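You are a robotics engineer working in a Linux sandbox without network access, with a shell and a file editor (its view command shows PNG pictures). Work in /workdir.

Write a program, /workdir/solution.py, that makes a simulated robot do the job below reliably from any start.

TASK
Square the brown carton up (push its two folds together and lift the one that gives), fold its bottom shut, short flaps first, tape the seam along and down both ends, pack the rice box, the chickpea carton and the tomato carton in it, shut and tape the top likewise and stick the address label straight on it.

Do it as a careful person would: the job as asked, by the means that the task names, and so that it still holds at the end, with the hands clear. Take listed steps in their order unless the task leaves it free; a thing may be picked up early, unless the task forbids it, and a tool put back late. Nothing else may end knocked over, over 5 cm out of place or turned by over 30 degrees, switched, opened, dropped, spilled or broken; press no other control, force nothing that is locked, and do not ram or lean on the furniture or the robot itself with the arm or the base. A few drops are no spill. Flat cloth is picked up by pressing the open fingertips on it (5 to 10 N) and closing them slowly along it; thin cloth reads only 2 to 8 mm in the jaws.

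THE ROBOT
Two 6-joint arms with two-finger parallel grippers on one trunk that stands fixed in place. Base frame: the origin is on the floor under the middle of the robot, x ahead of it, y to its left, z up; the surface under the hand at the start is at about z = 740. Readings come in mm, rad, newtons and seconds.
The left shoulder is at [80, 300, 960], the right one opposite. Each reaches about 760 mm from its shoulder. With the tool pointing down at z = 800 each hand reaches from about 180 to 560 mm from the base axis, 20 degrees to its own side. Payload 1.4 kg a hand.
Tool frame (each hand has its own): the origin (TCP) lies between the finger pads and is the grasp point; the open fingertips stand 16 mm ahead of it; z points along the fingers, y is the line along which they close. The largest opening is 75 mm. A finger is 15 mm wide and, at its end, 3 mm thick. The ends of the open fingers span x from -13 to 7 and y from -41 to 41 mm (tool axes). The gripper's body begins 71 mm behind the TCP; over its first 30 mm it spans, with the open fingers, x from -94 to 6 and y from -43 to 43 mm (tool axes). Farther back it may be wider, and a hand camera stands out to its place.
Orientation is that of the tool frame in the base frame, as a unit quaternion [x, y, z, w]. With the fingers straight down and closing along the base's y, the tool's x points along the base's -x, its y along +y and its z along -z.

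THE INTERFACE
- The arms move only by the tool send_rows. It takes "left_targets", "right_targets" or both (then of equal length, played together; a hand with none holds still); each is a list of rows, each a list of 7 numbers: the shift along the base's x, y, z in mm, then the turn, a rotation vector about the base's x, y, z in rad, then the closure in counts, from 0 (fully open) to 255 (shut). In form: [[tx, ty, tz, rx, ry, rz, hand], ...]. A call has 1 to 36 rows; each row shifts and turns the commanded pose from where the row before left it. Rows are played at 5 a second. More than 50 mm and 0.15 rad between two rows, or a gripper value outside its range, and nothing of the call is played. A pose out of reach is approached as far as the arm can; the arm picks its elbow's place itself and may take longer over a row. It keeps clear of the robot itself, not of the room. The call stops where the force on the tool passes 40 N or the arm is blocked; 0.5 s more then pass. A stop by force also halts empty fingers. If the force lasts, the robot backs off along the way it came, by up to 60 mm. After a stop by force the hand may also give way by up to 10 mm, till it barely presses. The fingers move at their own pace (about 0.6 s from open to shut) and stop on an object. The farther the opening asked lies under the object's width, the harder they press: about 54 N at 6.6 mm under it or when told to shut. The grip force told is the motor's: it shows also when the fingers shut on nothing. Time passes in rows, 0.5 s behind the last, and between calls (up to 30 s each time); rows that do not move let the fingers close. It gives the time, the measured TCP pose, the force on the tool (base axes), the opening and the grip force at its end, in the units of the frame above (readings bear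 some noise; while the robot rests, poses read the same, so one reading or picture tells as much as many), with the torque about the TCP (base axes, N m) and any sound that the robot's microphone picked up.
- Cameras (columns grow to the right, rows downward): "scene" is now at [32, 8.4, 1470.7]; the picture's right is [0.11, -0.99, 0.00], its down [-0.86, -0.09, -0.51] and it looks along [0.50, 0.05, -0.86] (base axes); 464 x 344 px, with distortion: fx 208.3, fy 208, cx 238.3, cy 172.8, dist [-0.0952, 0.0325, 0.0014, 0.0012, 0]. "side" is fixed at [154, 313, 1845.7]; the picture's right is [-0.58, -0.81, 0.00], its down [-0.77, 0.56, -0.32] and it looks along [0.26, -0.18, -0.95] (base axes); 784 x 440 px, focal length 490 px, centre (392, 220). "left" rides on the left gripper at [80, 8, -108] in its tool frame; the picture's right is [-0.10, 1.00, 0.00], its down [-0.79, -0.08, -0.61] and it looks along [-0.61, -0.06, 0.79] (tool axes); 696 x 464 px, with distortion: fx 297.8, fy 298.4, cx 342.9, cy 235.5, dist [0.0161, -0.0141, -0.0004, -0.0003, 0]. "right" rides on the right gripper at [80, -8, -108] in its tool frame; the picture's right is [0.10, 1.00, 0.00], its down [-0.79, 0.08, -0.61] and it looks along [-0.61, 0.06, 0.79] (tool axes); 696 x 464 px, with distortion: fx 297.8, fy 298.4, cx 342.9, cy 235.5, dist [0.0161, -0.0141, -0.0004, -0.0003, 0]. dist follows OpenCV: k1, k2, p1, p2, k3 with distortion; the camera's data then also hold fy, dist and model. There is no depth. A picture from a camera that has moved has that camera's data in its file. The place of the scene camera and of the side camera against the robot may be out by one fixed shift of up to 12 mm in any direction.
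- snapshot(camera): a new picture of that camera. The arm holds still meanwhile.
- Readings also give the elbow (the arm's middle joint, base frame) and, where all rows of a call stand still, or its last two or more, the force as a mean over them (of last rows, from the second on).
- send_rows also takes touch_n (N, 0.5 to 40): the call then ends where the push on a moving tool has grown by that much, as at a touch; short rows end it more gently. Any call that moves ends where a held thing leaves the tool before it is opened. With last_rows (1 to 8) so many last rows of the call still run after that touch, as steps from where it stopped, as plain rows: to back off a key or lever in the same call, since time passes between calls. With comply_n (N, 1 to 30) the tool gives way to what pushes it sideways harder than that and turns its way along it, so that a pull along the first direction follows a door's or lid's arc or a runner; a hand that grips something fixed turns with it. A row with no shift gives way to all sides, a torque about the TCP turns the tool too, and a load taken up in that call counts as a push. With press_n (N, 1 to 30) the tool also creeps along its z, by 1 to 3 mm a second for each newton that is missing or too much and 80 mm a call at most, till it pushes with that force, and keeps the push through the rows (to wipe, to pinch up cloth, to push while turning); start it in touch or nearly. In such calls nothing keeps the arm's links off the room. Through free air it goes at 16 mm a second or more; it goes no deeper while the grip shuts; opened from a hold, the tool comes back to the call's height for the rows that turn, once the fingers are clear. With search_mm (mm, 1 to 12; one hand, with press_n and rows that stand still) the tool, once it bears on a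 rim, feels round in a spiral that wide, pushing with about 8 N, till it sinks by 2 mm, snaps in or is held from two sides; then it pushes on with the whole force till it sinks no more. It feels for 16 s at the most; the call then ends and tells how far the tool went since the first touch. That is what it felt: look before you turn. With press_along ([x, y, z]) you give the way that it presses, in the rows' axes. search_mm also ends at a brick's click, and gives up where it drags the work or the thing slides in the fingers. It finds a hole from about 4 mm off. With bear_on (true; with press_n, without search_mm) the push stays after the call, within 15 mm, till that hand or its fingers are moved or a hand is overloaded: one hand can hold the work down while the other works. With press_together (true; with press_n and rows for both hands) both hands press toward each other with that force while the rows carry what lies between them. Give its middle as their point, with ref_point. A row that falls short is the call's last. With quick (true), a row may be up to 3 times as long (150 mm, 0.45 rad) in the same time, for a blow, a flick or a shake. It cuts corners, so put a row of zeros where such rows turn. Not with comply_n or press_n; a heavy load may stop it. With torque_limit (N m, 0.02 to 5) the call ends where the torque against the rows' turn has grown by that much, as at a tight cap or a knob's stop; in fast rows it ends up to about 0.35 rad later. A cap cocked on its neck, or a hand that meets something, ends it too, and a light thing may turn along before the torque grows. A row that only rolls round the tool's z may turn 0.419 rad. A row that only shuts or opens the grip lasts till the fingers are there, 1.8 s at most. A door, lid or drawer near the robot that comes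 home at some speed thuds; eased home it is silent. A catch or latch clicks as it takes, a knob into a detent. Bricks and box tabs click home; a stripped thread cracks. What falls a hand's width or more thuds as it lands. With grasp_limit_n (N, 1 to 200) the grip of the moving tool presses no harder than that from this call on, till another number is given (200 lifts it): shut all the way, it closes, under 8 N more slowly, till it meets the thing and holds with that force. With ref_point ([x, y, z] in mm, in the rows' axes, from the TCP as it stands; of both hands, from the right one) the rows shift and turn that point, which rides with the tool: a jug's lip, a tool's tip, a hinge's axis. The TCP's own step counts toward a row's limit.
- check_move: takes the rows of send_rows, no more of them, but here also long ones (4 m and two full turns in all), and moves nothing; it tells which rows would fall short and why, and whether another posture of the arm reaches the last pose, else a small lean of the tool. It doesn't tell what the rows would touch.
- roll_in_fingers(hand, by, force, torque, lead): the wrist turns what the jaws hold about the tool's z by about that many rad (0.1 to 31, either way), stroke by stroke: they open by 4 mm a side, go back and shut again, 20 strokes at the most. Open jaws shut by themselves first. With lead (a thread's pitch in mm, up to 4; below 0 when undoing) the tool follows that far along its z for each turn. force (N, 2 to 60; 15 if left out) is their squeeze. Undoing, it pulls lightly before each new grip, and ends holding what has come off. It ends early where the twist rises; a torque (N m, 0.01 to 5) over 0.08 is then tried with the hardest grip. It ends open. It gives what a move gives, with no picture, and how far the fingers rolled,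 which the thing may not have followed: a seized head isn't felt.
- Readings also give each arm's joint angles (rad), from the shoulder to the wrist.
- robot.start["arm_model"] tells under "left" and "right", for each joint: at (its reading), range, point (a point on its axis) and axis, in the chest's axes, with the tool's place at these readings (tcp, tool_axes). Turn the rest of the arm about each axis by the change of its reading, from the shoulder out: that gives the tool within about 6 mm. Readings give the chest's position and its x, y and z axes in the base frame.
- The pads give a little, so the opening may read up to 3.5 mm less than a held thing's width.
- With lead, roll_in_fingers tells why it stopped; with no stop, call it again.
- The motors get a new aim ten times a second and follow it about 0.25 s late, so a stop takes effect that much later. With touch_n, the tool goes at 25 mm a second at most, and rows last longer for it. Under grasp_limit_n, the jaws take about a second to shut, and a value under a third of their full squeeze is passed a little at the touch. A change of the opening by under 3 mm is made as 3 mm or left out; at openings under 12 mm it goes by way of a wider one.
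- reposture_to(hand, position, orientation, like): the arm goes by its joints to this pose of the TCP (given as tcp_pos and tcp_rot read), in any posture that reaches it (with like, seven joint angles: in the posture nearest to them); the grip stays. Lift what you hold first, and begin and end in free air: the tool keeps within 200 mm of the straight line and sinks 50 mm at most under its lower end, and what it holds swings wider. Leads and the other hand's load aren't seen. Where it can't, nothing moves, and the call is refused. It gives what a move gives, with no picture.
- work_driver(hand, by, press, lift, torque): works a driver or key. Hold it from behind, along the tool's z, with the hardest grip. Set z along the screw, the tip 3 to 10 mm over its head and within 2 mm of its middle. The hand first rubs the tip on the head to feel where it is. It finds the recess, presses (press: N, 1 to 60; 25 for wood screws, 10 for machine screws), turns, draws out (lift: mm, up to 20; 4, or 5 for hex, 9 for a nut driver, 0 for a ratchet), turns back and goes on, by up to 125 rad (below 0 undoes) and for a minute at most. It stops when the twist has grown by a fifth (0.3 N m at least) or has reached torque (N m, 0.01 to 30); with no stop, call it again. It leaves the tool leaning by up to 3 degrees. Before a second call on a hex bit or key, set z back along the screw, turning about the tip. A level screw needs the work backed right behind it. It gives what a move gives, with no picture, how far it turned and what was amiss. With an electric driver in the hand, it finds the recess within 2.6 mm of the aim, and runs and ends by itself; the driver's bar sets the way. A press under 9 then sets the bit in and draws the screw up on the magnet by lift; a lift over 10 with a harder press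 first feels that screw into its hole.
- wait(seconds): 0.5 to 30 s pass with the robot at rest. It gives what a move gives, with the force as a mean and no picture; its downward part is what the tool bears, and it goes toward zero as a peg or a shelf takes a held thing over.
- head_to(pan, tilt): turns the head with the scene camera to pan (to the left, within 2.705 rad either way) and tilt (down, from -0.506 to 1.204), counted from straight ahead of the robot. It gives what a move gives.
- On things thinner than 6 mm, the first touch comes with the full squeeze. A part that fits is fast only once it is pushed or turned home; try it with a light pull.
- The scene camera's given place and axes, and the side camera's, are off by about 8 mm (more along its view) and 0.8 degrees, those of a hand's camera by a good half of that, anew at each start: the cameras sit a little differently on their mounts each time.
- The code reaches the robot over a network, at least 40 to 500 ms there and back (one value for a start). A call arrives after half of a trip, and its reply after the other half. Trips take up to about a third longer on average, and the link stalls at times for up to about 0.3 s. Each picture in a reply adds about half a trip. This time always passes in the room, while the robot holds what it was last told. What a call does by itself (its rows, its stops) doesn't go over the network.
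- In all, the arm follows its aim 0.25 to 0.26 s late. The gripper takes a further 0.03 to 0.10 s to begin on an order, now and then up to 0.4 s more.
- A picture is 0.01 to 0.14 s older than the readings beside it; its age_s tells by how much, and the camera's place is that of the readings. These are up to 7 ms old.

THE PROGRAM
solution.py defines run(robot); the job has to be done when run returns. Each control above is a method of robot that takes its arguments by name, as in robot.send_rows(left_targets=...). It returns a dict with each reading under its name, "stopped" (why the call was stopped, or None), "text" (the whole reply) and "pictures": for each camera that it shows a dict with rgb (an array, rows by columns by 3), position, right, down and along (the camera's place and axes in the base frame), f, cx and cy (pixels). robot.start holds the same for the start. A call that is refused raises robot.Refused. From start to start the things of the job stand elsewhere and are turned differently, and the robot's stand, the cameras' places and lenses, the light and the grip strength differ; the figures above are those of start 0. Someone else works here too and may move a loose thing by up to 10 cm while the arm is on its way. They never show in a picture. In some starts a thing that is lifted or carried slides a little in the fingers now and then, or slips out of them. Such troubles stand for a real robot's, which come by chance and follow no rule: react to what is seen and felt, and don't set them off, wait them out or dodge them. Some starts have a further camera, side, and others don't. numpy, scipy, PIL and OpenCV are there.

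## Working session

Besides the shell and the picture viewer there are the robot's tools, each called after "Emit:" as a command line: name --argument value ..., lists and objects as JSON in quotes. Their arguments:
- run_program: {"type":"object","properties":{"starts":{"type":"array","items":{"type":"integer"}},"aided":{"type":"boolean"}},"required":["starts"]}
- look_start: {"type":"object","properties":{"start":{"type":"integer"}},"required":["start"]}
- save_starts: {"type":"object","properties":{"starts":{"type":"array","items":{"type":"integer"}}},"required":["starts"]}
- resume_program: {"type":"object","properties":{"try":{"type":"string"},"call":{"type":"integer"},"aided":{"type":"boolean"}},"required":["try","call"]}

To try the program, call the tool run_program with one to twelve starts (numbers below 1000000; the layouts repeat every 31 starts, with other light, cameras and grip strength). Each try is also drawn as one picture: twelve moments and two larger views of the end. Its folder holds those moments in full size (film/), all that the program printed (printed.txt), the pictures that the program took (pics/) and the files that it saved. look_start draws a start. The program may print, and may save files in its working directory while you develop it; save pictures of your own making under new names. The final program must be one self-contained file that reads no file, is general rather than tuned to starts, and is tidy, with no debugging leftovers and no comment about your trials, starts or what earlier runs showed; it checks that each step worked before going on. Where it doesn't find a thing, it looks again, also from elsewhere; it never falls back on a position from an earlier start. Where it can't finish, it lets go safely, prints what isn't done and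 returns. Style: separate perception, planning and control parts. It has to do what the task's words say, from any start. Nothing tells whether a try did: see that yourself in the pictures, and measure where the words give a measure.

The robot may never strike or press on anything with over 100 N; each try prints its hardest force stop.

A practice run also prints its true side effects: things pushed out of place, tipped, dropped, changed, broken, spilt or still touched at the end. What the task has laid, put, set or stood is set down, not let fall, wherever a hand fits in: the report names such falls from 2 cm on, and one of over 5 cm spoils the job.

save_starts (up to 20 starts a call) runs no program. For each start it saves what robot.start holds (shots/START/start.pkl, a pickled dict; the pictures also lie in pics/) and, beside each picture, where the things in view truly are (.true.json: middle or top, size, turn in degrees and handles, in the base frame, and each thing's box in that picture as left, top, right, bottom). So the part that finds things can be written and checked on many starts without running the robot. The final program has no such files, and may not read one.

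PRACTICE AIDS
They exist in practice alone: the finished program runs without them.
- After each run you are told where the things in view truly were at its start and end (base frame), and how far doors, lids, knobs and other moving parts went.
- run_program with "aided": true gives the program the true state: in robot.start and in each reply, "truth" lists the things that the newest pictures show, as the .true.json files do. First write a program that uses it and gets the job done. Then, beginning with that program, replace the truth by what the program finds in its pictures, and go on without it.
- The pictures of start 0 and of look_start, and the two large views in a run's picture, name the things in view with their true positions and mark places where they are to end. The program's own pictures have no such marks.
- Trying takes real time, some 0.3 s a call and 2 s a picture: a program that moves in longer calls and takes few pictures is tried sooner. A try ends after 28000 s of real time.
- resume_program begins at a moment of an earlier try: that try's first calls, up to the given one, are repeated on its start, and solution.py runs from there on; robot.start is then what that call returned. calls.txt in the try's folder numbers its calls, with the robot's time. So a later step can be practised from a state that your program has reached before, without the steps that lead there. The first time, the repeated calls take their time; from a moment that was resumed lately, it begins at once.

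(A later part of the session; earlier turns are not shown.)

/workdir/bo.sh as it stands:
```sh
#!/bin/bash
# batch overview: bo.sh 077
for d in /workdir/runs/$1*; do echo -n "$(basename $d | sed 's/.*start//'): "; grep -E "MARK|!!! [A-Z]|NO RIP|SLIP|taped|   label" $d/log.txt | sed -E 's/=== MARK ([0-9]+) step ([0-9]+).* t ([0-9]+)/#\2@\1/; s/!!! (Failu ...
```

Emit:
run_program --starts '[365,366,367,368,369,370,371,372,373,375,377,393]' --aided true

```text
start 365: the program ran to its end; ended at 1274 s after 548 calls; force stops 0; side effects: none; picture: runs/101_start365/film.png
truly, at the start (base frame, mm): brown carton middle [442.0, 89.0, 742.0], turned -84.0 degrees; rice box middle [411.0, 440.0, 760.0], turned -60.0 degrees; brown carton inside top [397.0, 84.0, 828.0], turned -84.0 degrees; chickpea carton middle [384.0, 294.0, 761.0], turned 23.0 degrees; tomato carton middle [401.0, -453.0, 759.0], turned 43.0 degrees; address label middle [606.0, 314.0, 815.0], turned -94.0 degrees; brown carton back bottom flap middle [367.0, -90.0, 752.0], turned to 0.0 degrees (shut 90.0, open 0.0); brown carton front bottom flap middle [348.0, 79.0, 742.0], turned to 0.0 degrees (shut 90.0, open 0.0); brown carton left bottom flap middle [348.0, 114.0, 749.0], turned to 0.0 degrees (shut 90.0, open 0.0); brown carton back wall middle [461.0, -80.0, 752.0], turned to 178.0 degrees (shut 90.0, open 0.0); brown carton left wall middle [438.0, 124.0, 749.0], turned to 2.0 degrees (shut 90.0, open 0.0); brown carton left top flap middle [527.0, 134.0, 749.0], turned to 0.0 degrees (shut 90.0, open 0.0); label feeder middle [632.0, 312.0, 777.0], turned -94.0 degrees; brown carton back top flap middle [554.0, -69.0, 752.0], turned to 0.0 degrees (shut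 90.0, open 0.0); brown carton front top flap middle [535.0, 100.0, 742.0], turned to 0.0 degrees (shut 90.0, open 0.0); red tape gun middle [542.0, -264.0, 769.0], turned -5.0 degrees
truly, at the end (base frame, mm): rice box middle [493.0, -78.0, 767.0], turned -93.0 degrees; brown carton inside top [453.0, -30.0, 748.0], turned -92.0 degrees; chickpea carton middle [412.0, -81.0, 768.0], turned -93.0 degrees; tomato carton middle [452.0, -85.0, 807.0], turned -94.0 degrees; address label middle [418.0, -35.0, 845.0], turned 178.0 degrees
truly, parts that move: brown carton back bottom flap turns from 90 (shut) to 0 (open) degrees: 0 at the start, 0 to 90.4 on the way, 90 at the end; brown carton front bottom flap turns from 90 (shut) to 0 (open) degrees: 0 at the start, -1.6 to 90.4 on the way, 90 at the end; brown carton left bottom flap turns from 90 (shut) to 0 (open) degrees: 0 at the start, 0 to 172 on the way, 89.7 at the end; brown carton back wall turns from 90 (shut) to 0 (open) degrees: 178 at the start, 45 to 178 on the way, 92.2 at the end; brown carton left wall turns from 90 (shut) to 0 (open) degrees: 2 at the start, 2 to 135 on the way, 87.8 at the end; brown carton left top flap turns from 90 (shut) to 0 (open) degrees: 0 at the start, -99.2 to 171 on the way, 93.6 at the end; brown carton back top flap turns from 90 (shut) to 0 (open) degrees: 0 at the start, -1.3 to 90.3 on the way, 89.8 at the end; brown carton front top flap turns from 90 (shut) to 0 (open) degrees: 0 at the start, -1.2 to 90.3 on the way, 89.9 at the end

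start 366: the program ran to its end; ended at 464 s after 218 calls; force stops 0; side effects: none; picture: runs/101_start366/film.png
truly, at the start (base frame, mm): brown carton middle [415.0, 57.0, 742.0], turned -90.0 degrees; rice box middle [338.0, 437.0, 760.0], turned 72.0 degrees; brown carton inside top [370.0, 57.0, 828.0], turned -90.0 degrees; chickpea carton middle [383.0, 301.0, 761.0], turned 18.0 degrees; tomato carton middle [363.0, -470.0, 759.0], turned -106.0 degrees; address label middle [520.0, 308.0, 815.0], turned -90.0 degrees; label feeder middle [546.0, 307.0, 777.0], turned -90.0 degrees; red tape gun middle [444.0, -327.0, 769.0], turned 0.0 degrees; brown carton left bottom flap middle [325.0, 93.0, 749.0], turned to 0.0 degrees (shut 90.0, open 0.0); brown carton left wall middle [415.0, 93.0, 749.0], turned to 2.0 degrees (shut 90.0, open 0.0); brown carton front bottom flap middle [321.0, 57.0, 742.0], turned to 0.0 degrees (shut 90.0, open 0.0); brown carton left top flap middle [505.0, 93.0, 749.0], turned to 0.0 degrees (shut 90.0, open 0.0); brown carton right bottom flap middle [325.0, -148.0, 745.0], turned to -0.0 degrees (shut 90.0, open 0.0); brown carton front top flap middle [509.0, 57.0, 742.0], turned to 0.0 degrees (shut 90.0, open 0.0); brown carton right wall middle [415.0, -148.0, 745.0], turned to 2.0 degrees (shut 90.0, open 0.0); brown carton back bottom flap middle [321.0, -112.0, 752.0], turned to 0.0 degrees (shut 90.0, open 0.0)
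truly, at the end (base frame, mm): brown carton middle [360.0, -119.0, 876.0], turned -83.0 degrees; rice box middle [338.0, 437.0, 760.0], turned 72.0 degrees; brown carton inside top [446.0, -109.0, 921.0], turned -83.0 degrees; chickpea carton middle [497.0, 455.0, 761.0], turned 17.0 degrees; tomato carton middle [363.0, -470.0, 759.0], turned -106.0 degrees; address label middle [520.0, 308.0, 815.0], turned -90.0 degrees
truly, parts that move: brown carton left bottom flap turns from 90 (shut) to 0 (open) degrees: 0 at the start, 0 to 172 on the way, 94 at the end; brown carton left wall turns from 90 (shut) to 0 (open) degrees: 2 at the start, 2 to 135 on the way, 87.7 at the end; brown carton front bottom flap turns from 90 (shut) to 0 (open) degrees: 0 at the start, 0 to 90.4 on the way, 52.9 at the end; brown carton left top flap turns from 90 (shut) to 0 (open) degrees: 0 at the start, 0 to 1.6 on the way, 1.2 at the end; brown carton right bottom flap turns from 90 (shut) to 0 (open) degrees: -0 at the start, -0 to 172 on the way, 96.4 at the end; brown carton front top flap turns from 90 (shut) to 0 (open) degrees: 0 at the start, -1.9 to 1.1 on the way, 0.8 at the end; brown carton right wall turns from 90 (shut) to 0 (open) degrees: 2 at the start, 2 to 135 on the way, 87.7 at the end; brown carton back bottom flap turns from 90 (shut) to 0 (open) degrees: 0 at the start, -3.7 to 90.4 on the way, 49.8 at the end

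start 367: the program ran to its end; ended at 1204 s after 549 calls; force stops 0; side effects: none; picture: runs/101_start367/film.png
truly, at the start (base frame, mm): brown carton middle [423.0, 56.0, 742.0], turned -82.0 degrees; rice box middle [349.0, 397.0, 760.0], turned 175.0 degrees; brown carton inside top [378.0, 50.0, 828.0], turned -82.0 degrees; chickpea carton middle [351.0, 290.0, 761.0], turned 156.0 degrees; tomato carton middle [335.0, -463.0, 759.0], turned -138.0 degrees; address label middle [564.0, 332.0, 815.0], turned -73.0 degrees; brown carton back bottom flap middle [353.0, -125.0, 752.0], turned to 0.0 degrees (shut 90.0, open 0.0); brown carton back wall middle [445.0, -112.0, 752.0], turned to 178.0 degrees (shut 90.0, open 0.0); brown carton front bottom flap middle [330.0, 43.0, 742.0], turned to 0.0 degrees (shut 90.0, open 0.0); brown carton left bottom flap middle [329.0, 79.0, 749.0], turned to 0.0 degrees (shut 90.0, open 0.0); brown carton left wall middle [418.0, 91.0, 749.0], turned to 2.0 degrees (shut 90.0, open 0.0); brown carton back top flap middle [538.0, -100.0, 752.0], turned to 0.0 degrees (shut 90.0, open 0.0); red tape gun middle [408.0, -299.0, 769.0], turned 2.0 degrees; brown carton left top flap middle [507.0, 103.0, 749.0], turned to 0.0 degrees (shut 90.0, open 0.0); brown carton front top flap middle [516.0, 68.0, 742.0], turned to 0.0 degrees (shut 90.0, open 0.0); label feeder middle [589.0, 339.0, 777.0], turned -73.0 degrees
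truly, at the end (base frame, mm): rice box middle [489.0, -100.0, 767.0], turned 92.0 degrees; brown carton inside top [448.0, -49.0, 748.0], turned -91.0 degrees; chickpea carton middle [407.0, -100.0, 768.0], turned -88.0 degrees; tomato carton middle [454.0, -104.0, 807.0], turned 90.0 degrees; address label middle [415.0, -52.0, 845.0], turned -175.0 degrees
truly, parts that move: brown carton back bottom flap turns from 90 (shut) to 0 (open) degrees: 0 at the start, -0.7 to 90.4 on the way, 90 at the end; brown carton back wall turns from 90 (shut) to 0 (open) degrees: 178 at the start, 45 to 178 on the way, 92.1 at the end; brown carton front bottom flap turns from 90 (shut) to 0 (open) degrees: 0 at the start, 0 to 90.3 on the way, 90 at the end; brown carton left bottom flap turns from 90 (shut) to 0 (open) degrees: 0 at the start, 0 to 172 on the way, 89.7 at the end; brown carton left wall turns from 90 (shut) to 0 (open) degrees: 2 at the start, 2 to 135 on the way, 87.9 at the end; brown carton back top flap turns from 90 (shut) to 0 (open) degrees: 0 at the start, -1.5 to 90.3 on the way, 90.1 at the end; brown carton left top flap turns from 90 (shut) to 0 (open) degrees: 0 at the start, -93.4 to 172 on the way, 93.3 at the end; brown carton front top flap turns from 90 (shut) to 0 (open) degrees: 0 at the start, -1.6 to 90.3 on the way, 90.1 at the end

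start 368: the program ran to its end; ended at 29 s after 22 calls; force stops 0; side effects: none; picture: runs/101_start368/film.png
truly, at the start (base frame, mm): brown carton middle [445.0, 70.0, 742.0], turned -96.0 degrees; rice box middle [494.0, 433.0, 760.0], turned -75.0 degrees; brown carton inside top [400.0, 74.0, 828.0], turned -96.0 degrees; chickpea carton middle [436.0, 277.0, 761.0], turned -101.0 degrees; tomato carton middle [357.0, -454.0, 759.0], turned -117.0 degrees; address label middle [571.0, 268.0, 815.0], turned -101.0 degrees; brown carton back bottom flap middle [335.0, -90.0, 752.0], turned to 0.0 degrees (shut 90.0, open 0.0); brown carton front bottom flap middle [351.0, 79.0, 742.0], turned to 0.0 degrees (shut 90.0, open 0.0); brown carton back wall middle [428.0, -99.0, 752.0], turned to 178.0 degrees (shut 90.0, open 0.0); brown carton left bottom flap middle [358.0, 114.0, 749.0], turned to 0.0 degrees (shut 90.0, open 0.0); brown carton left wall middle [448.0, 105.0, 749.0], turned to 2.0 degrees (shut 90.0, open 0.0); label feeder middle [596.0, 263.0, 777.0], turned -101.0 degrees; brown carton back top flap middle [521.0, -108.0, 752.0], turned to 0.0 degrees (shut 90.0, open 0.0); brown carton left top flap middle [537.0, 96.0, 749.0], turned to 0.0 degrees (shut 90.0, open 0.0); brown carton front top flap middle [538.0, 61.0, 742.0], turned to 0.0 degrees (shut 90.0, open 0.0); red tape gun middle [500.0, -306.0, 769.0], turned -1.0 degrees
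truly, at the end (base frame, mm): brown carton middle [445.0, 70.0, 742.0], turned -96.0 degrees; rice box middle [494.0, 433.0, 760.0], turned -75.0 degrees; brown carton inside top [400.0, 74.0, 828.0], turned -96.0 degrees; chickpea carton middle [436.0, 277.0, 761.0], turned -101.0 degrees; tomato carton middle [357.0, -454.0, 759.0], turned -117.0 degrees; address label middle [571.0, 268.0, 815.0], turned -101.0 degrees
truly, parts that move: brown carton back bottom flap turns from 90 (shut) to 0 (open) degrees: 0 at the start, 0 to 0 on the way, 0 at the end; brown carton front bottom flap turns from 90 (shut) to 0 (open) degrees: 0 at the start, 0 to 0 on the way, 0 at the end; brown carton back wall turns from 90 (shut) to 0 (open) degrees: 178 at the start, 178 to 178 on the way, 178 at the end; brown carton left bottom flap turns from 90 (shut) to 0 (open) degrees: 0 at the start, 0 to 0 on the way, 0 at the end; brown carton left wall turns from 90 (shut) to 0 (open) degrees: 2 at the start, 2 to 2 on the way, 2 at the end; brown carton back top flap turns from 90 (shut) to 0 (open) degrees: 0 at the start, 0 to 0 on the way, 0 at the end; brown carton left top flap turns from 90 (shut) to 0 (open) degrees: 0 at the start, 0 to 0 on the way, 0 at the end; brown carton front top flap turns from 90 (shut) to 0 (open) degrees: 0 at the start, 0 to 0 on the way, 0 at the end

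start 369: the program ran to its end; ended at 1362 s after 597 calls; force stops 0; side effects: none; picture: runs/101_start369/film.png
truly, at the start (base frame, mm): brown carton middle [483.0, 121.0, 742.0], turned -84.0 degrees; rice box middle [471.0, 448.0, 760.0], turned -110.0 degrees; brown carton inside top [439.0, 117.0, 828.0], turned -84.0 degrees; chickpea carton middle [430.0, 322.0, 761.0], turned 8.0 degrees; tomato carton middle [459.0, -484.0, 759.0], turned 90.0 degrees; address label middle [669.0, 275.0, 815.0], turned -60.0 degrees; brown carton left bottom flap middle [390.0, 147.0, 749.0], turned to 0.0 degrees (shut 90.0, open 0.0); brown carton back bottom flap middle [407.0, -57.0, 752.0], turned to 0.0 degrees (shut 90.0, open 0.0); brown carton front bottom flap middle [390.0, 112.0, 742.0], turned to 0.0 degrees (shut 90.0, open 0.0); brown carton right bottom flap middle [415.0, -92.0, 745.0], turned to -0.0 degrees (shut 90.0, open 0.0); brown carton left wall middle [480.0, 156.0, 749.0], turned to 2.0 degrees (shut 90.0, open 0.0); brown carton back wall middle [501.0, -48.0, 752.0], turned to 178.0 degrees (shut 90.0, open 0.0); brown carton left top flap middle [569.0, 166.0, 749.0], turned to 0.0 degrees (shut 90.0, open 0.0); brown carton front top flap middle [576.0, 131.0, 742.0], turned to 0.0 degrees (shut 90.0, open 0.0); brown carton back top flap middle [594.0, -38.0, 752.0], turned to 0.0 degrees (shut 90.0, open 0.0); label feeder middle [691.0, 288.0, 777.0], turned -60.0 degrees
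truly, at the end (base frame, mm): rice box middle [506.0, -119.0, 767.0], turned 87.0 degrees; chickpea carton middle [420.0, -118.0, 768.0], turned -92.0 degrees; tomato carton middle [458.0, -122.0, 807.0], turned -94.0 degrees; address label middle [440.0, -83.0, 845.0], turned -177.0 degrees
truly, parts that move: brown carton left bottom flap turns from 90 (shut) to 0 (open) degrees: 0 at the start, 0 to 172 on the way, 89.7 at the end; brown carton back bottom flap turns from 90 (shut) to 0 (open) degrees: 0 at the start, 0 to 90.4 on the way, 90 at the end; brown carton front bottom flap turns from 90 (shut) to 0 (open) degrees: 0 at the start, -1.1 to 90.5 on the way, 90 at the end; brown carton right bottom flap turns from 90 (shut) to 0 (open) degrees: -0 at the start, -0 to 172 on the way, 89.7 at the end; brown carton left wall turns from 90 (shut) to 0 (open) degrees: 2 at the start, 2 to 135 on the way, 87.7 at the end; brown carton back wall turns from 90 (shut) to 0 (open) degrees: 178 at the start, 45 to 178 on the way, 92.3 at the end; brown carton left top flap turns from 90 (shut) to 0 (open) degrees: 0 at the start, -102.1 to 172 on the way, 95 at the end; brown carton front top flap turns from 90 (shut) to 0 (open) degrees: 0 at the start, -1.4 to 90.3 on the way, 90.1 at the end

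start 370: the program ran to its end; ended at 1290 s after 571 calls; force stops 0; side effects: none; picture: runs/101_start370/film.png
truly, at the start (base frame, mm): rice box middle [481.0, 478.0, 760.0], turned -51.0 degrees; brown carton inside top [470.0, 107.0, 828.0], turned -90.0 degrees; chickpea carton middle [492.0, 279.0, 761.0], turned -161.0 degrees; tomato carton middle [499.0, -459.0, 759.0], turned 177.0 degrees; address label middle [620.0, 358.0, 815.0], turned -90.0 degrees; brown carton back bottom flap middle [421.0, -62.0, 752.0], turned to 0.0 degrees (shut 90.0, open 0.0); brown carton right bottom flap middle [425.0, -98.0, 745.0], turned to -0.0 degrees (shut 90.0, open 0.0); brown carton front bottom flap middle [421.0, 107.0, 742.0], turned to 0.0 degrees (shut 90.0, open 0.0); brown carton back wall middle [515.0, -62.0, 752.0], turned to 178.0 degrees (shut 90.0, open 0.0); brown carton left bottom flap middle [425.0, 143.0, 749.0], turned to 0.0 degrees (shut 90.0, open 0.0); brown carton left wall middle [515.0, 143.0, 749.0], turned to 2.0 degrees (shut 90.0, open 0.0); brown carton back top flap middle [609.0, -62.0, 752.0], turned to 0.0 degrees (shut 90.0, open 0.0); red tape gun middle [544.0, -277.0, 769.0], turned 0.0 degrees
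truly, at the end (base frame, mm): rice box middle [499.0, -88.0, 767.0], turned -95.0 degrees; brown carton inside top [458.0, -46.0, 748.0], turned -91.0 degrees; chickpea carton middle [418.0, -86.0, 768.0], turned 90.0 degrees; tomato carton middle [461.0, -99.0, 807.0], turned -93.0 degrees; address label middle [428.0, -55.0, 845.0], turned 179.0 degrees
truly, parts that move: brown carton back bottom flap turns from 90 (shut) to 0 (open) degrees: 0 at the start, -0.7 to 90.4 on the way, 90 at the end; brown carton right bottom flap turns from 90 (shut) to 0 (open) degrees: -0 at the start, -0 to 172 on the way, 89.7 at the end; brown carton front bottom flap turns from 90 (shut) to 0 (open) degrees: 0 at the start, 0 to 90.4 on the way, 90 at the end; brown carton back wall turns from 90 (shut) to 0 (open) degrees: 178 at the start, 45 to 178 on the way, 92.2 at the end; brown carton left bottom flap turns from 90 (shut) to 0 (open) degrees: 0 at the start, 0 to 172 on the way, 90.3 at the end; brown carton left wall turns from 90 (shut) to 0 (open) degrees: 2 at the start, 2 to 135 on the way, 87.8 at the end; brown carton back top flap turns from 90 (shut) to 0 (open) degrees: 0 at the start, -0.2 to 90.3 on the way, 90.1 at the end; brown carton left top flap turns from 90 (shut) to 0 (open) degrees: 0 at the start, -107.6 to 172 on the way, 95.5 at the end

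start 371: the program ran to its end; ended at 1348 s after 560 calls; force stops 0; side effects: none; picture: runs/101_start371/film.png
truly, at the start (base frame, mm): brown carton middle [406.0, -41.0, 742.0], turned -91.0 degrees; rice box middle [463.0, 277.0, 760.0], turned -21.0 degrees; brown carton inside top [362.0, -40.0, 828.0], turned -91.0 degrees; chickpea carton middle [488.0, 154.0, 761.0], turned 158.0 degrees; tomato carton middle [375.0, -556.0, 759.0], turned -50.0 degrees; address label middle [629.0, 171.0, 815.0], turned -93.0 degrees; brown carton back bottom flap middle [308.0, -208.0, 752.0], turned to 0.0 degrees (shut 90.0, open 0.0); brown carton front bottom flap middle [312.0, -39.0, 742.0], turned to 0.0 degrees (shut 90.0, open 0.0); brown carton back wall middle [402.0, -211.0, 752.0], turned to 178.0 degrees (shut 90.0, open 0.0); brown carton left bottom flap middle [317.0, -4.0, 749.0], turned to 0.0 degrees (shut 90.0, open 0.0); brown carton left wall middle [407.0, -6.0, 749.0], turned to 2.0 degrees (shut 90.0, open 0.0); brown carton back top flap middle [496.0, -213.0, 752.0], turned to 0.0 degrees (shut 90.0, open 0.0); brown carton front top flap middle [500.0, -43.0, 742.0], turned to 0.0 degrees (shut 90.0, open 0.0); brown carton left top flap middle [497.0, -8.0, 749.0], turned to 0.0 degrees (shut 90.0, open 0.0); red tape gun middle [481.0, -393.0, 769.0], turned -11.0 degrees
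truly, at the end (base frame, mm): rice box middle [511.0, -157.0, 767.0], turned -83.0 degrees; brown carton inside top [461.0, -110.0, 748.0], turned -84.0 degrees; chickpea carton middle [425.0, -166.0, 768.0], turned 96.0 degrees; tomato carton middle [471.0, -157.0, 807.0], turned 96.0 degrees; address label middle [430.0, -124.0, 845.0], turned -171.0 degrees
truly, parts that move: brown carton back bottom flap turns from 90 (shut) to 0 (open) degrees: 0 at the start, -0.4 to 90.4 on the way, 90 at the end; brown carton front bottom flap turns from 90 (shut) to 0 (open) degrees: 0 at the start, -0.3 to 90.4 on the way, 90 at the end; brown carton back wall turns from 90 (shut) to 0 (open) degrees: 178 at the start, 45 to 178 on the way, 92.2 at the end; brown carton left bottom flap turns from 90 (shut) to 0 (open) degrees: 0 at the start, 0 to 172 on the way, 89.7 at the end; brown carton left wall turns from 90 (shut) to 0 (open) degrees: 2 at the start, 2 to 135 on the way, 87.8 at the end; brown carton back top flap turns from 90 (shut) to 0 (open) degrees: 0 at the start, -16.7 to 90.3 on the way, 90.1 at the end; brown carton front top flap turns from 90 (shut) to 0 (open) degrees: 0 at the start, -0.9 to 90.3 on the way, 90.1 at the end; brown carton left top flap turns from 90 (shut) to 0 (open) degrees: 0 at the start, -96.2 to 172 on the way, 95.2 at the end

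start 372: the program ran to its end; ended at 1432 s after 596 calls; force stops 0; side effects: none; picture: runs/101_start372/film.png
truly, at the start (base frame, mm): brown carton middle [349.0, 141.0, 742.0], turned -77.0 degrees; rice box middle [352.0, 550.0, 760.0], turned -122.0 degrees; brown carton inside top [306.0, 131.0, 828.0], turned -77.0 degrees; chickpea carton middle [375.0, 377.0, 761.0], turned -141.0 degrees; tomato carton middle [418.0, -387.0, 759.0], turned 99.0 degrees; address label middle [545.0, 368.0, 815.0], turned -123.0 degrees; brown carton back bottom flap middle [295.0, -46.0, 752.0], turned to 0.0 degrees (shut 90.0, open 0.0); brown carton back wall middle [386.0, -25.0, 752.0], turned to 178.0 degrees (shut 90.0, open 0.0); brown carton front bottom flap middle [258.0, 120.0, 742.0], turned to 0.0 degrees (shut 90.0, open 0.0); brown carton left bottom flap middle [254.0, 155.0, 749.0], turned to 0.0 degrees (shut 90.0, open 0.0); brown carton left wall middle [342.0, 175.0, 749.0], turned to 2.0 degrees (shut 90.0, open 0.0); brown carton back top flap middle [478.0, -5.0, 752.0], turned to 0.0 degrees (shut 90.0, open 0.0); brown carton left top flap middle [429.0, 194.0, 749.0], turned to 0.0 degrees (shut 90.0, open 0.0); label feeder middle [566.0, 353.0, 777.0], turned -123.0 degrees; brown carton front top flap middle [441.0, 161.0, 742.0], turned to 0.0 degrees (shut 90.0, open 0.0); red tape gun middle [491.0, -219.0, 769.0], turned 7.0 degrees
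truly, at the end (base frame, mm): rice box middle [498.0, -22.0, 767.0], turned 89.0 degrees; brown carton inside top [454.0, 29.0, 748.0], turned -90.0 degrees; chickpea carton middle [416.0, -23.0, 768.0], turned 89.0 degrees; tomato carton middle [461.0, -22.0, 807.0], turned -87.0 degrees; address label middle [418.0, 24.0, 845.0], turned 179.0 degrees
truly, parts that move: brown carton back bottom flap turns from 90 (shut) to 0 (open) degrees: 0 at the start, 0 to 90.5 on the way, 90 at the end; brown carton back wall turns from 90 (shut) to 0 (open) degrees: 178 at the start, 45 to 178 on the way, 92.2 at the end; brown carton front bottom flap turns from 90 (shut) to 0 (open) degrees: 0 at the start, -2.3 to 90.4 on the way, 90 at the end; brown carton left bottom flap turns from 90 (shut) to 0 (open) degrees: 0 at the start, 0 to 172 on the way, 89.7 at the end; brown carton left wall turns from 90 (shut) to 0 (open) degrees: 2 at the start, 2 to 135 on the way, 87.8 at the end; brown carton back top flap turns from 90 (shut) to 0 (open) degrees: 0 at the start, -1.3 to 90.3 on the way, 89.9 at the end; brown carton left top flap turns from 90 (shut) to 0 (open) degrees: 0 at the start, -98.5 to 169.7 on the way, 92.9 at the end; brown carton front top flap turns from 90 (shut) to 0 (open) degrees: 0 at the start, -1.4 to 90.3 on the way, 90.1 at the end

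start 373: the program ran to its end; ended at 707 s after 325 calls; force stops 0; side effects: none; picture: runs/101_start373/film.png
truly, at the start (base frame, mm): brown carton middle [352.0, 139.0, 742.0], turned -68.0 degrees; rice box middle [414.0, 442.0, 760.0], turned 145.0 degrees; brown carton inside top [311.0, 122.0, 828.0], turned -68.0 degrees; chickpea carton middle [274.0, 347.0, 761.0], turned 90.0 degrees; tomato carton middle [396.0, -405.0, 759.0], turned -32.0 degrees; address label middle [552.0, 356.0, 815.0], turned -106.0 degrees; brown carton back bottom flap middle [330.0, -54.0, 752.0], turned to 0.0 degrees (shut 90.0, open 0.0); brown carton front bottom flap middle [265.0, 103.0, 742.0], turned to 0.0 degrees (shut 90.0, open 0.0); brown carton back wall middle [416.0, -18.0, 752.0], turned to 178.0 degrees (shut 90.0, open 0.0); brown carton left bottom flap middle [256.0, 137.0, 749.0], turned to 0.0 degrees (shut 90.0, open 0.0); brown carton left wall middle [339.0, 172.0, 749.0], turned to 2.0 degrees (shut 90.0, open 0.0); brown carton back top flap middle [503.0, 17.0, 752.0], turned to 0.0 degrees (shut 90.0, open 0.0); brown carton left top flap middle [422.0, 206.0, 749.0], turned to 0.0 degrees (shut 90.0, open 0.0); brown carton front top flap middle [439.0, 175.0, 742.0], turned to 0.0 degrees (shut 90.0, open 0.0); label feeder middle [577.0, 349.0, 777.0], turned -106.0 degrees; red tape gun middle [515.0, -240.0, 769.0], turned -9.0 degrees
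truly, at the end (base frame, mm): brown carton middle [372.0, -120.0, 876.0], turned -83.0 degrees; rice box middle [414.0, 442.0, 760.0], turned 145.0 degrees; brown carton inside top [458.0, -109.0, 921.0], turned -83.0 degrees; chickpea carton middle [274.0, 347.0, 761.0], turned 90.0 degrees; tomato carton middle [340.0, -485.0, 759.0], turned -29.0 degrees; address label middle [552.0, 356.0, 815.0], turned -106.0 degrees
truly, parts that move: brown carton back bottom flap turns from 90 (shut) to 0 (open) degrees: 0 at the start, 0 to 90.3 on the way, 90.3 at the end; brown carton front bottom flap turns from 90 (shut) to 0 (open) degrees: 0 at the start, -0.5 to 90.4 on the way, 90.3 at the end; brown carton back wall turns from 90 (shut) to 0 (open) degrees: 178 at the start, 45 to 178 on the way, 92.3 at the end; brown carton left bottom flap turns from 90 (shut) to 0 (open) degrees: 0 at the start, 0 to 172 on the way, 92.2 at the end; brown carton left wall turns from 90 (shut) to 0 (open) degrees: 2 at the start, 2 to 135 on the way, 87.7 at the end; brown carton back top flap turns from 90 (shut) to 0 (open) degrees: 0 at the start, -0.2 to 3 on the way, 2 at the end; brown carton left top flap turns from 90 (shut) to 0 (open) degrees: 0 at the start, 0 to 0 on the way, 0 at the end; brown carton front top flap turns from 90 (shut) to 0 (open) degrees: 0 at the start, -1.5 to 3.1 on the way, -0.7 at the end

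start 375: the program ran to its end; ended at 1244 s after 589 calls; force stops 0; side effects: none; picture: runs/101_start375/film.png
truly, at the start (base frame, mm): brown carton middle [481.0, 167.0, 742.0], turned -76.0 degrees; rice box middle [457.0, 514.0, 760.0], turned -101.0 degrees; brown carton inside top [438.0, 156.0, 828.0], turned -76.0 degrees; chickpea carton middle [455.0, 362.0, 761.0], turned 11.0 degrees; tomato carton middle [554.0, -406.0, 759.0], turned 161.0 degrees; address label middle [583.0, 406.0, 815.0], turned -94.0 degrees; brown carton back bottom flap middle [432.0, -21.0, 752.0], turned to 0.0 degrees (shut 90.0, open 0.0); brown carton right bottom flap middle [445.0, -54.0, 745.0], turned to -0.0 degrees (shut 90.0, open 0.0); brown carton front bottom flap middle [390.0, 144.0, 742.0], turned to 0.0 degrees (shut 90.0, open 0.0); brown carton left bottom flap middle [385.0, 179.0, 749.0], turned to 0.0 degrees (shut 90.0, open 0.0); brown carton back wall middle [523.0, 3.0, 752.0], turned to 178.0 degrees (shut 90.0, open 0.0); brown carton left wall middle [472.0, 201.0, 749.0], turned to 2.0 degrees (shut 90.0, open 0.0); red tape gun middle [514.0, -251.0, 769.0], turned 2.0 degrees; brown carton back top flap middle [614.0, 26.0, 752.0], turned to 0.0 degrees (shut 90.0, open 0.0); brown carton front top flap middle [572.0, 191.0, 742.0], turned to 0.0 degrees (shut 90.0, open 0.0); brown carton left top flap middle [559.0, 224.0, 749.0], turned to 0.0 degrees (shut 90.0, open 0.0)
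truly, at the end (base frame, mm): rice box middle [497.0, -47.0, 767.0], turned 84.0 degrees; brown carton inside top [457.0, -8.0, 748.0], turned -93.0 degrees; chickpea carton middle [421.0, -47.0, 768.0], turned -94.0 degrees; tomato carton middle [457.0, -54.0, 807.0], turned -96.0 degrees; address label middle [423.0, -17.0, 845.0], turned 178.0 degrees
truly, parts that move: brown carton back bottom flap turns from 90 (shut) to 0 (open) degrees: 0 at the start, -0.4 to 90.4 on the way, 90 at the end; brown carton right bottom flap turns from 90 (shut) to 0 (open) degrees: -0 at the start, -0 to 172 on the way, 89.7 at the end; brown carton front bottom flap turns from 90 (shut) to 0 (open) degrees: 0 at the start, -0.3 to 90.4 on the way, 90 at the end; brown carton left bottom flap turns from 90 (shut) to 0 (open) degrees: 0 at the start, 0 to 172 on the way, 89.7 at the end; brown carton back wall turns from 90 (shut) to 0 (open) degrees: 178 at the start, 45 to 178 on the way, 92.2 at the end; brown carton left wall turns from 90 (shut) to 0 (open) degrees: 2 at the start, 2 to 135 on the way, 87.8 at the end; brown carton back top flap turns from 90 (shut) to 0 (open) degrees: 0 at the start, -0.9 to 90.3 on the way, 90.1 at the end; brown carton front top flap turns from 90 (shut) to 0 (open) degrees: 0 at the start, -3.5 to 90.3 on the way, 90.1 at the end

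start 377: the program ran to its end; ended at 1330 s after 600 calls; force stops 0; side effects: none; picture: runs/101_start377/film.png
truly, at the start (base frame, mm): brown carton middle [442.0, -9.0, 742.0], turned -84.0 degrees; rice box middle [426.0, 395.0, 760.0], turned -98.0 degrees; brown carton inside top [397.0, -14.0, 828.0], turned -84.0 degrees; chickpea carton middle [429.0, 188.0, 761.0], turned -163.0 degrees; tomato carton middle [405.0, -550.0, 759.0], turned 141.0 degrees; address label middle [659.0, 227.0, 815.0], turned -99.0 degrees; brown carton back bottom flap middle [367.0, -188.0, 752.0], turned to 0.0 degrees (shut 90.0, open 0.0); brown carton front bottom flap middle [348.0, -19.0, 742.0], turned to 0.0 degrees (shut 90.0, open 0.0); brown carton left bottom flap middle [348.0, 16.0, 749.0], turned to 0.0 degrees (shut 90.0, open 0.0); brown carton back wall middle [460.0, -178.0, 752.0], turned to 178.0 degrees (shut 90.0, open 0.0); brown carton left wall middle [438.0, 26.0, 749.0], turned to 2.0 degrees (shut 90.0, open 0.0); brown carton back top flap middle [553.0, -167.0, 752.0], turned to 0.0 degrees (shut 90.0, open 0.0); brown carton left top flap middle [527.0, 36.0, 749.0], turned to 0.0 degrees (shut 90.0, open 0.0); brown carton front top flap middle [535.0, 2.0, 742.0], turned to 0.0 degrees (shut 90.0, open 0.0); red tape gun middle [504.0, -390.0, 769.0], turned 12.0 degrees; label feeder middle [684.0, 223.0, 777.0], turned -99.0 degrees
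truly, at the end (base frame, mm): rice box middle [513.0, -141.0, 767.0], turned 91.0 degrees; brown carton inside top [468.0, -109.0, 748.0], turned -88.0 degrees; chickpea carton middle [436.0, -143.0, 768.0], turned 98.0 degrees; tomato carton middle [474.0, -147.0, 807.0], turned -83.0 degrees; address label middle [440.0, -116.0, 845.0], turned -178.0 degrees
truly, parts that move: brown carton back bottom flap turns from 90 (shut) to 0 (open) degrees: 0 at the start, -1.6 to 90.4 on the way, 90 at the end; brown carton front bottom flap turns from 90 (shut) to 0 (open) degrees: 0 at the start, -1.5 to 90.5 on the way, 90 at the end; brown carton left bottom flap turns from 90 (shut) to 0 (open) degrees: 0 at the start, 0 to 172 on the way, 90.6 at the end; brown carton back wall turns from 90 (shut) to 0 (open) degrees: 178 at the start, 45 to 178 on the way, 92.2 at the end; brown carton left wall turns from 90 (shut) to 0 (open) degrees: 2 at the start, 2 to 135 on the way, 87.8 at the end; brown carton back top flap turns from 90 (shut) to 0 (open) degrees: 0 at the start, -1.4 to 90.3 on the way, 90.1 at the end; brown carton left top flap turns from 90 (shut) to 0 (open) degrees: 0 at the start, -108.4 to 172 on the way, 96.5 at the end; brown carton front top flap turns from 90 (shut) to 0 (open) degrees: 0 at the start, -5.9 to 90.3 on the way, 90.1 at the end

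start 393: the program ran to its end; ended at 1350 s after 582 calls; force stops 1, the hardest at 47 N; side effects: none; picture: runs/101_start393/film.png
truly, at the start (base frame, mm): brown carton middle [475.0, 42.0, 742.0], turned -95.0 degrees; rice box middle [429.0, 337.0, 760.0], turned 175.0 degrees; brown carton inside top [431.0, 46.0, 828.0], turned -95.0 degrees; chickpea carton middle [481.0, 252.0, 761.0], turned 6.0 degrees; tomato carton middle [356.0, -520.0, 759.0], turned 80.0 degrees; address label middle [635.0, 267.0, 815.0], turned -123.0 degrees; brown carton back bottom flap middle [367.0, -119.0, 752.0], turned to 0.0 degrees (shut 90.0, open 0.0); brown carton left bottom flap middle [389.0, 85.0, 749.0], turned to 0.0 degrees (shut 90.0, open 0.0); brown carton back wall middle [461.0, -127.0, 752.0], turned to 178.0 degrees (shut 90.0, open 0.0); brown carton front bottom flap middle [382.0, 50.0, 742.0], turned to 0.0 degrees (shut 90.0, open 0.0); brown carton left wall middle [479.0, 77.0, 749.0], turned to 2.0 degrees (shut 90.0, open 0.0); brown carton back top flap middle [554.0, -135.0, 752.0], turned to 0.0 degrees (shut 90.0, open 0.0); brown carton left top flap middle [568.0, 70.0, 749.0], turned to 0.0 degrees (shut 90.0, open 0.0); red tape gun middle [471.0, -345.0, 769.0], turned -13.0 degrees; brown carton front top flap middle [569.0, 34.0, 742.0], turned to 0.0 degrees (shut 90.0, open 0.0); label feeder middle [656.0, 253.0, 777.0], turned -123.0 degrees
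truly, at the end (base frame, mm): rice box middle [507.0, -143.0, 767.0], turned 91.0 degrees; brown carton inside top [460.0, -110.0, 748.0], turned -88.0 degrees; chickpea carton middle [429.0, -143.0, 768.0], turned -81.0 degrees; tomato carton middle [470.0, -140.0, 807.0], turned -85.0 degrees; address label middle [436.0, -125.0, 845.0], turned -175.0 degrees
truly, parts that move: brown carton back bottom flap turns from 90 (shut) to 0 (open) degrees: 0 at the start, -1.7 to 90.4 on the way, 90 at the end; brown carton left bottom flap turns from 90 (shut) to 0 (open) degrees: 0 at the start, 0 to 172 on the way, 89.7 at the end; brown carton back wall turns from 90 (shut) to 0 (open) degrees: 178 at the start, 45 to 178 on the way, 92.2 at the end; brown carton front bottom flap turns from 90 (shut) to 0 (open) degrees: 0 at the start, -1.5 to 90.4 on the way, 90 at the end; brown carton left wall turns from 90 (shut) to 0 (open) degrees: 2 at the start, 2 to 135 on the way, 87.8 at the end; brown carton back top flap turns from 90 (shut) to 0 (open) degrees: 0 at the start, 0 to 90.3 on the way, 90.1 at the end; brown carton left top flap turns from 90 (shut) to 0 (open) degrees: 0 at the start, -109.5 to 172 on the way, 96 at the end; brown carton front top flap turns from 90 (shut) to 0 (open) degrees: 0 at the start, -5.9 to 90.3 on the way, 90.1 at the end
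```

```bash
cd /workdir && ./bo.sh 101
```

```text
365: #6@169  taped 1.0 #13@390  taped 1.0 #14@472  label [74.3 92.6 30. ] -0.97  label [ -3.1 -35.8 -0.6] 0.88 #16@548 
366: #6@167 ('the right hand lost what it held') ('the tape gun is not to be seen') ('the tape gun is not to be seen') ('the tape gun is not to be seen') 
367: #6@169  taped 1.0 #13@390  taped 1.0 #14@474  label [ 88.4 132.7 -90. ] -1.0  label [ -1.1 -33.4 5.2] 0.82 #16@549 
368: #0@0 ('the rice box is not to be seen') ('the rice box is not to be seen') ('the rice box is not to be seen') 
369: #6@167  taped 1.0 #13@388  NO RIP ('the tape does not run')  taped 1.0 #14@522  label [-110.8 111.8 59.4] -0.95  label [ -9.9 -21.5 3.4] 0.78 #16@597 
370: #6@185  taped 1.0 #13@411  taped 1.0 #14@496  label [-115.9 116.1 59.9] -0.98  label [ -6.8 -30.4 -0.7] 0.9 #16@571 
371: #6@169  taped 1.0 #13@389 ('the right hand lost what it held')  taped 1.0 #14@497  label [-111.6 100.7 60. ] -0.98  label [ -7.5 -32. 2. ] 0.82 #16@560 
372: #6@171 ('the right hand lost what it held')  taped 1.0 #13@435  taped 1.0 #14@519  label [-117.6 98.1 60. ] -0.99  label [ -2.8 -36.9 -1. ] 0.89 #16@596 
373: #1@6 ('the right hand lost what it held') #6@187  NO RIP ('the tape does not run') ('the right hand lost what it held') ('the tape gun is not to be seen') ('the tape gun is not to be seen') 
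375: #6@171  taped 1.0 #7@260  SLIP ('the carton has left the hands') #13@433  taped 1.0 #14@510  label [-106.5 98.7 70. ] -0.97  label [ -7.6 -34.2 -0.4] 0.88 #16@589 
377: #6@185  taped 1.0 #11@354 ('the right hand lost what it held') ('the right hand lost what it held') #13@457  taped 1.0 #14@534  label [ 95.6 102.8 80. ] -0.99  label [ -4.4 -28.6 -0.5] 0.81 #16@600 
393: #6@185  taped 1.0 #12@370 ('a long flap is not under the fingertips') ('a long flap is not under the fingertips') #13@437  taped 1.0 #14@519  label [-114.8 115.2 59.8] -0.98  label [-10.7 -26.3 1.6] 0.89 #16@582 
```

```bash
cd /workdir && ls runs/101_start368/ && cat runs/101_start368/log.txt | cut -c1-220 | head -60; ls runs/101_start366 | tail -30 | tr '\n' ' '; ls runs/101_start373 | grep jpg | tail -22 | tr '\n' ' '
```

```text
calls.txt
film
film.png
log.txt
p001_left.jpg
p001_left.pkl
p002_right.jpg
p002_right.pkl
p006_scene.jpg
p006_scene.pkl
p008_scene.jpg
p008_scene.pkl
p010_scene.jpg
p010_scene.pkl
p012_scene.jpg
p012_scene.pkl
p014_scene.jpg
p014_scene.pkl
p016_scene.jpg
p016_scene.pkl
p018_scene.jpg
p018_scene.pkl
p020_scene.jpg
p020_scene.pkl
p022_scene.jpg
p022_scene.pkl
pics
printed.txt
reads.pkl
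solution.py
state000.pkl
=== MARK 0 step 0 find the things t 0
  1 picture left
   mount left [ 0.4 -2.8 -7.3  0.   0.   0. ] 0.43
  2 picture right
   mount right [-0.8  0.5 13.3 -0.1 -0.   0. ] 0.55
 3 t 4.6 | l [135 565 990] e[0.8 -0.7 -1.2] r[0 0 0] F[0 1 1] o75.0 
 4 t 9.4 | r [135 -565 990] e[-0.9 0.4 -0.1] r[0 0 0] F[0 0 1] o75.0 
  6 picture scene
   mount scene [  0.3  -3.1 -10.8  -0.7   0.5   0.4] 0.93
   flat carton [446.7  69.5  85.1] 0.74 0.87
   saw tape [ 500 -300   -1] [0.52, 0.59] 
   saw labe [ 571  265 -101] [0.62, 0.89] ERR [ 0.3 -2.7  0. ] 0
   saw rice [ 576  270 -102] [0.65, -0.16] ERR [  81.5 -163.4   -0. ] -27
  8 picture scene
   saw rice [ 541 -305 -179] [0.56, -0.18] ERR [  47.2 -737.7   -0. ] 75
 10 picture scene
   saw rice [506 431 -71] [0.3, -0.29] ERR [12.3 -1.7  0. ] 4
!!! Failure('the rice box is not to be seen')
 12 picture scene
   mount scene [  0.4  -3.2 -11.1  -0.7   0.5   0.4] 0.93
   flat carton [446.8  69.   85.2] 0.75 0.88
   saw tape [ 501 -300   -1] [0.55, 0.58] 
   saw labe [ 571  265 -101] [0.63, 0.9] ERR [ 0.4 -3.   0. ] 0
   saw rice [ 573  271 -105] [0.64, -0.18] ERR [  79.3 -162.1   -0. ] -30
 14 picture scene
   saw rice [ 541 -312 -179] [0.56, -0.19] ERR [  47.1 -744.6    0. ] 76
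 16 picture scene
   saw rice [506 431 -71] [0.29, -0.28] ERR [11.9 -2.1  0. ] 4
!!! Failure('the rice box is not to be seen')
 18 picture scene
   mount scene [ -0.2  -3.  -10.7  -0.7   0.5   0.4] 0.94
   flat carton [446.6  69.4  85.2] 0.75 0.87
   saw tape [ 500 -300   -1] [0.51, 0.58] 
   saw labe [ 571  265 -101] [0.63, 0.9] ERR [ 0.1 -2.5  0. ] 0
   saw rice [ 573  273 -108] [0.64, -0.2] ERR [  78.9 -160.1   -0. ] -33
 20 picture scene
   saw rice [ 540 -305 -177] [0.57, -0.17] ERR [  46.3 -738.     0. ] 77
 22 picture scene
   saw rice [506 431 -71] [0.3, -0.3] ERR [12. -2.  0.] 4
!!! Failure('the rice box is not to be seen')
!!! robot)
         ~~~^^^^^^^
  File "solution.py", line 2763, in exp
    steps(Job(robot), tries=1 if DRY else 3)
    ~~~~~^^^^^^^^^^^^^^^^^^^^^^^^^^^^^^^^^^^
  File "solution.py", line 2756, in steps
    mark(J, k, name); J.persist(step, tries)
                      ~~~~~~~~~^^^^^^^^^^^^^
  File "solution.py", line 1866, in persist
    return step()
  File "solution.py", line 1904, in survey
    self.eyes.survey()
    ~~~~~~~~~~~~~~~~^^
  File "solution.py", line 725, in survey
    self.find(name, (view, colours))
    ~~~~~~~~~^^^^^^^^^^^^^^^^^^^^^^^
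  File "solution.py", line 789, in find
    raise Failure("the %s is not to be seen" % name)
<run_path>.Failure: the rice box is not to be seen

p202_scene.pkl p204_scene.jpg p204_scene.pkl p206_scene.jpg p206_scene.pkl p207_scene.jpg p207_scene.pkl p209_scene.jpg p209_scene.pkl p211_scene.jpg p211_scene.pkl p213_scene.jpg p213_scene.pkl p214_scene.jpg p214_scene.pkl p216_scene.jpg p216_scene.pkl p218_scene.jpg p218_scene.pkl pics printed.txt reads.pkl solution.py state000.pkl state006.pkl state039.pkl state074.pkl state088.pkl state101.pkl state167.pkl p241_scene.jpg p242_scene.jpg p244_right.jpg p246_right.jpg p255_scene.jpg p262_scene.jpg p271_scene.jpg p277_scene.jpg p280_scene.jpg p283_scene.jpg p286_scene.jpg p307_scene.jpg p309_scene.jpg p311_scene.jpg p313_scene.jpg p314_scene.jpg p316_scene.jpg p318_scene.jpg p320_scene.jpg p321_scene.jpg p323_scene.jpg p325_scene.jpg 
```

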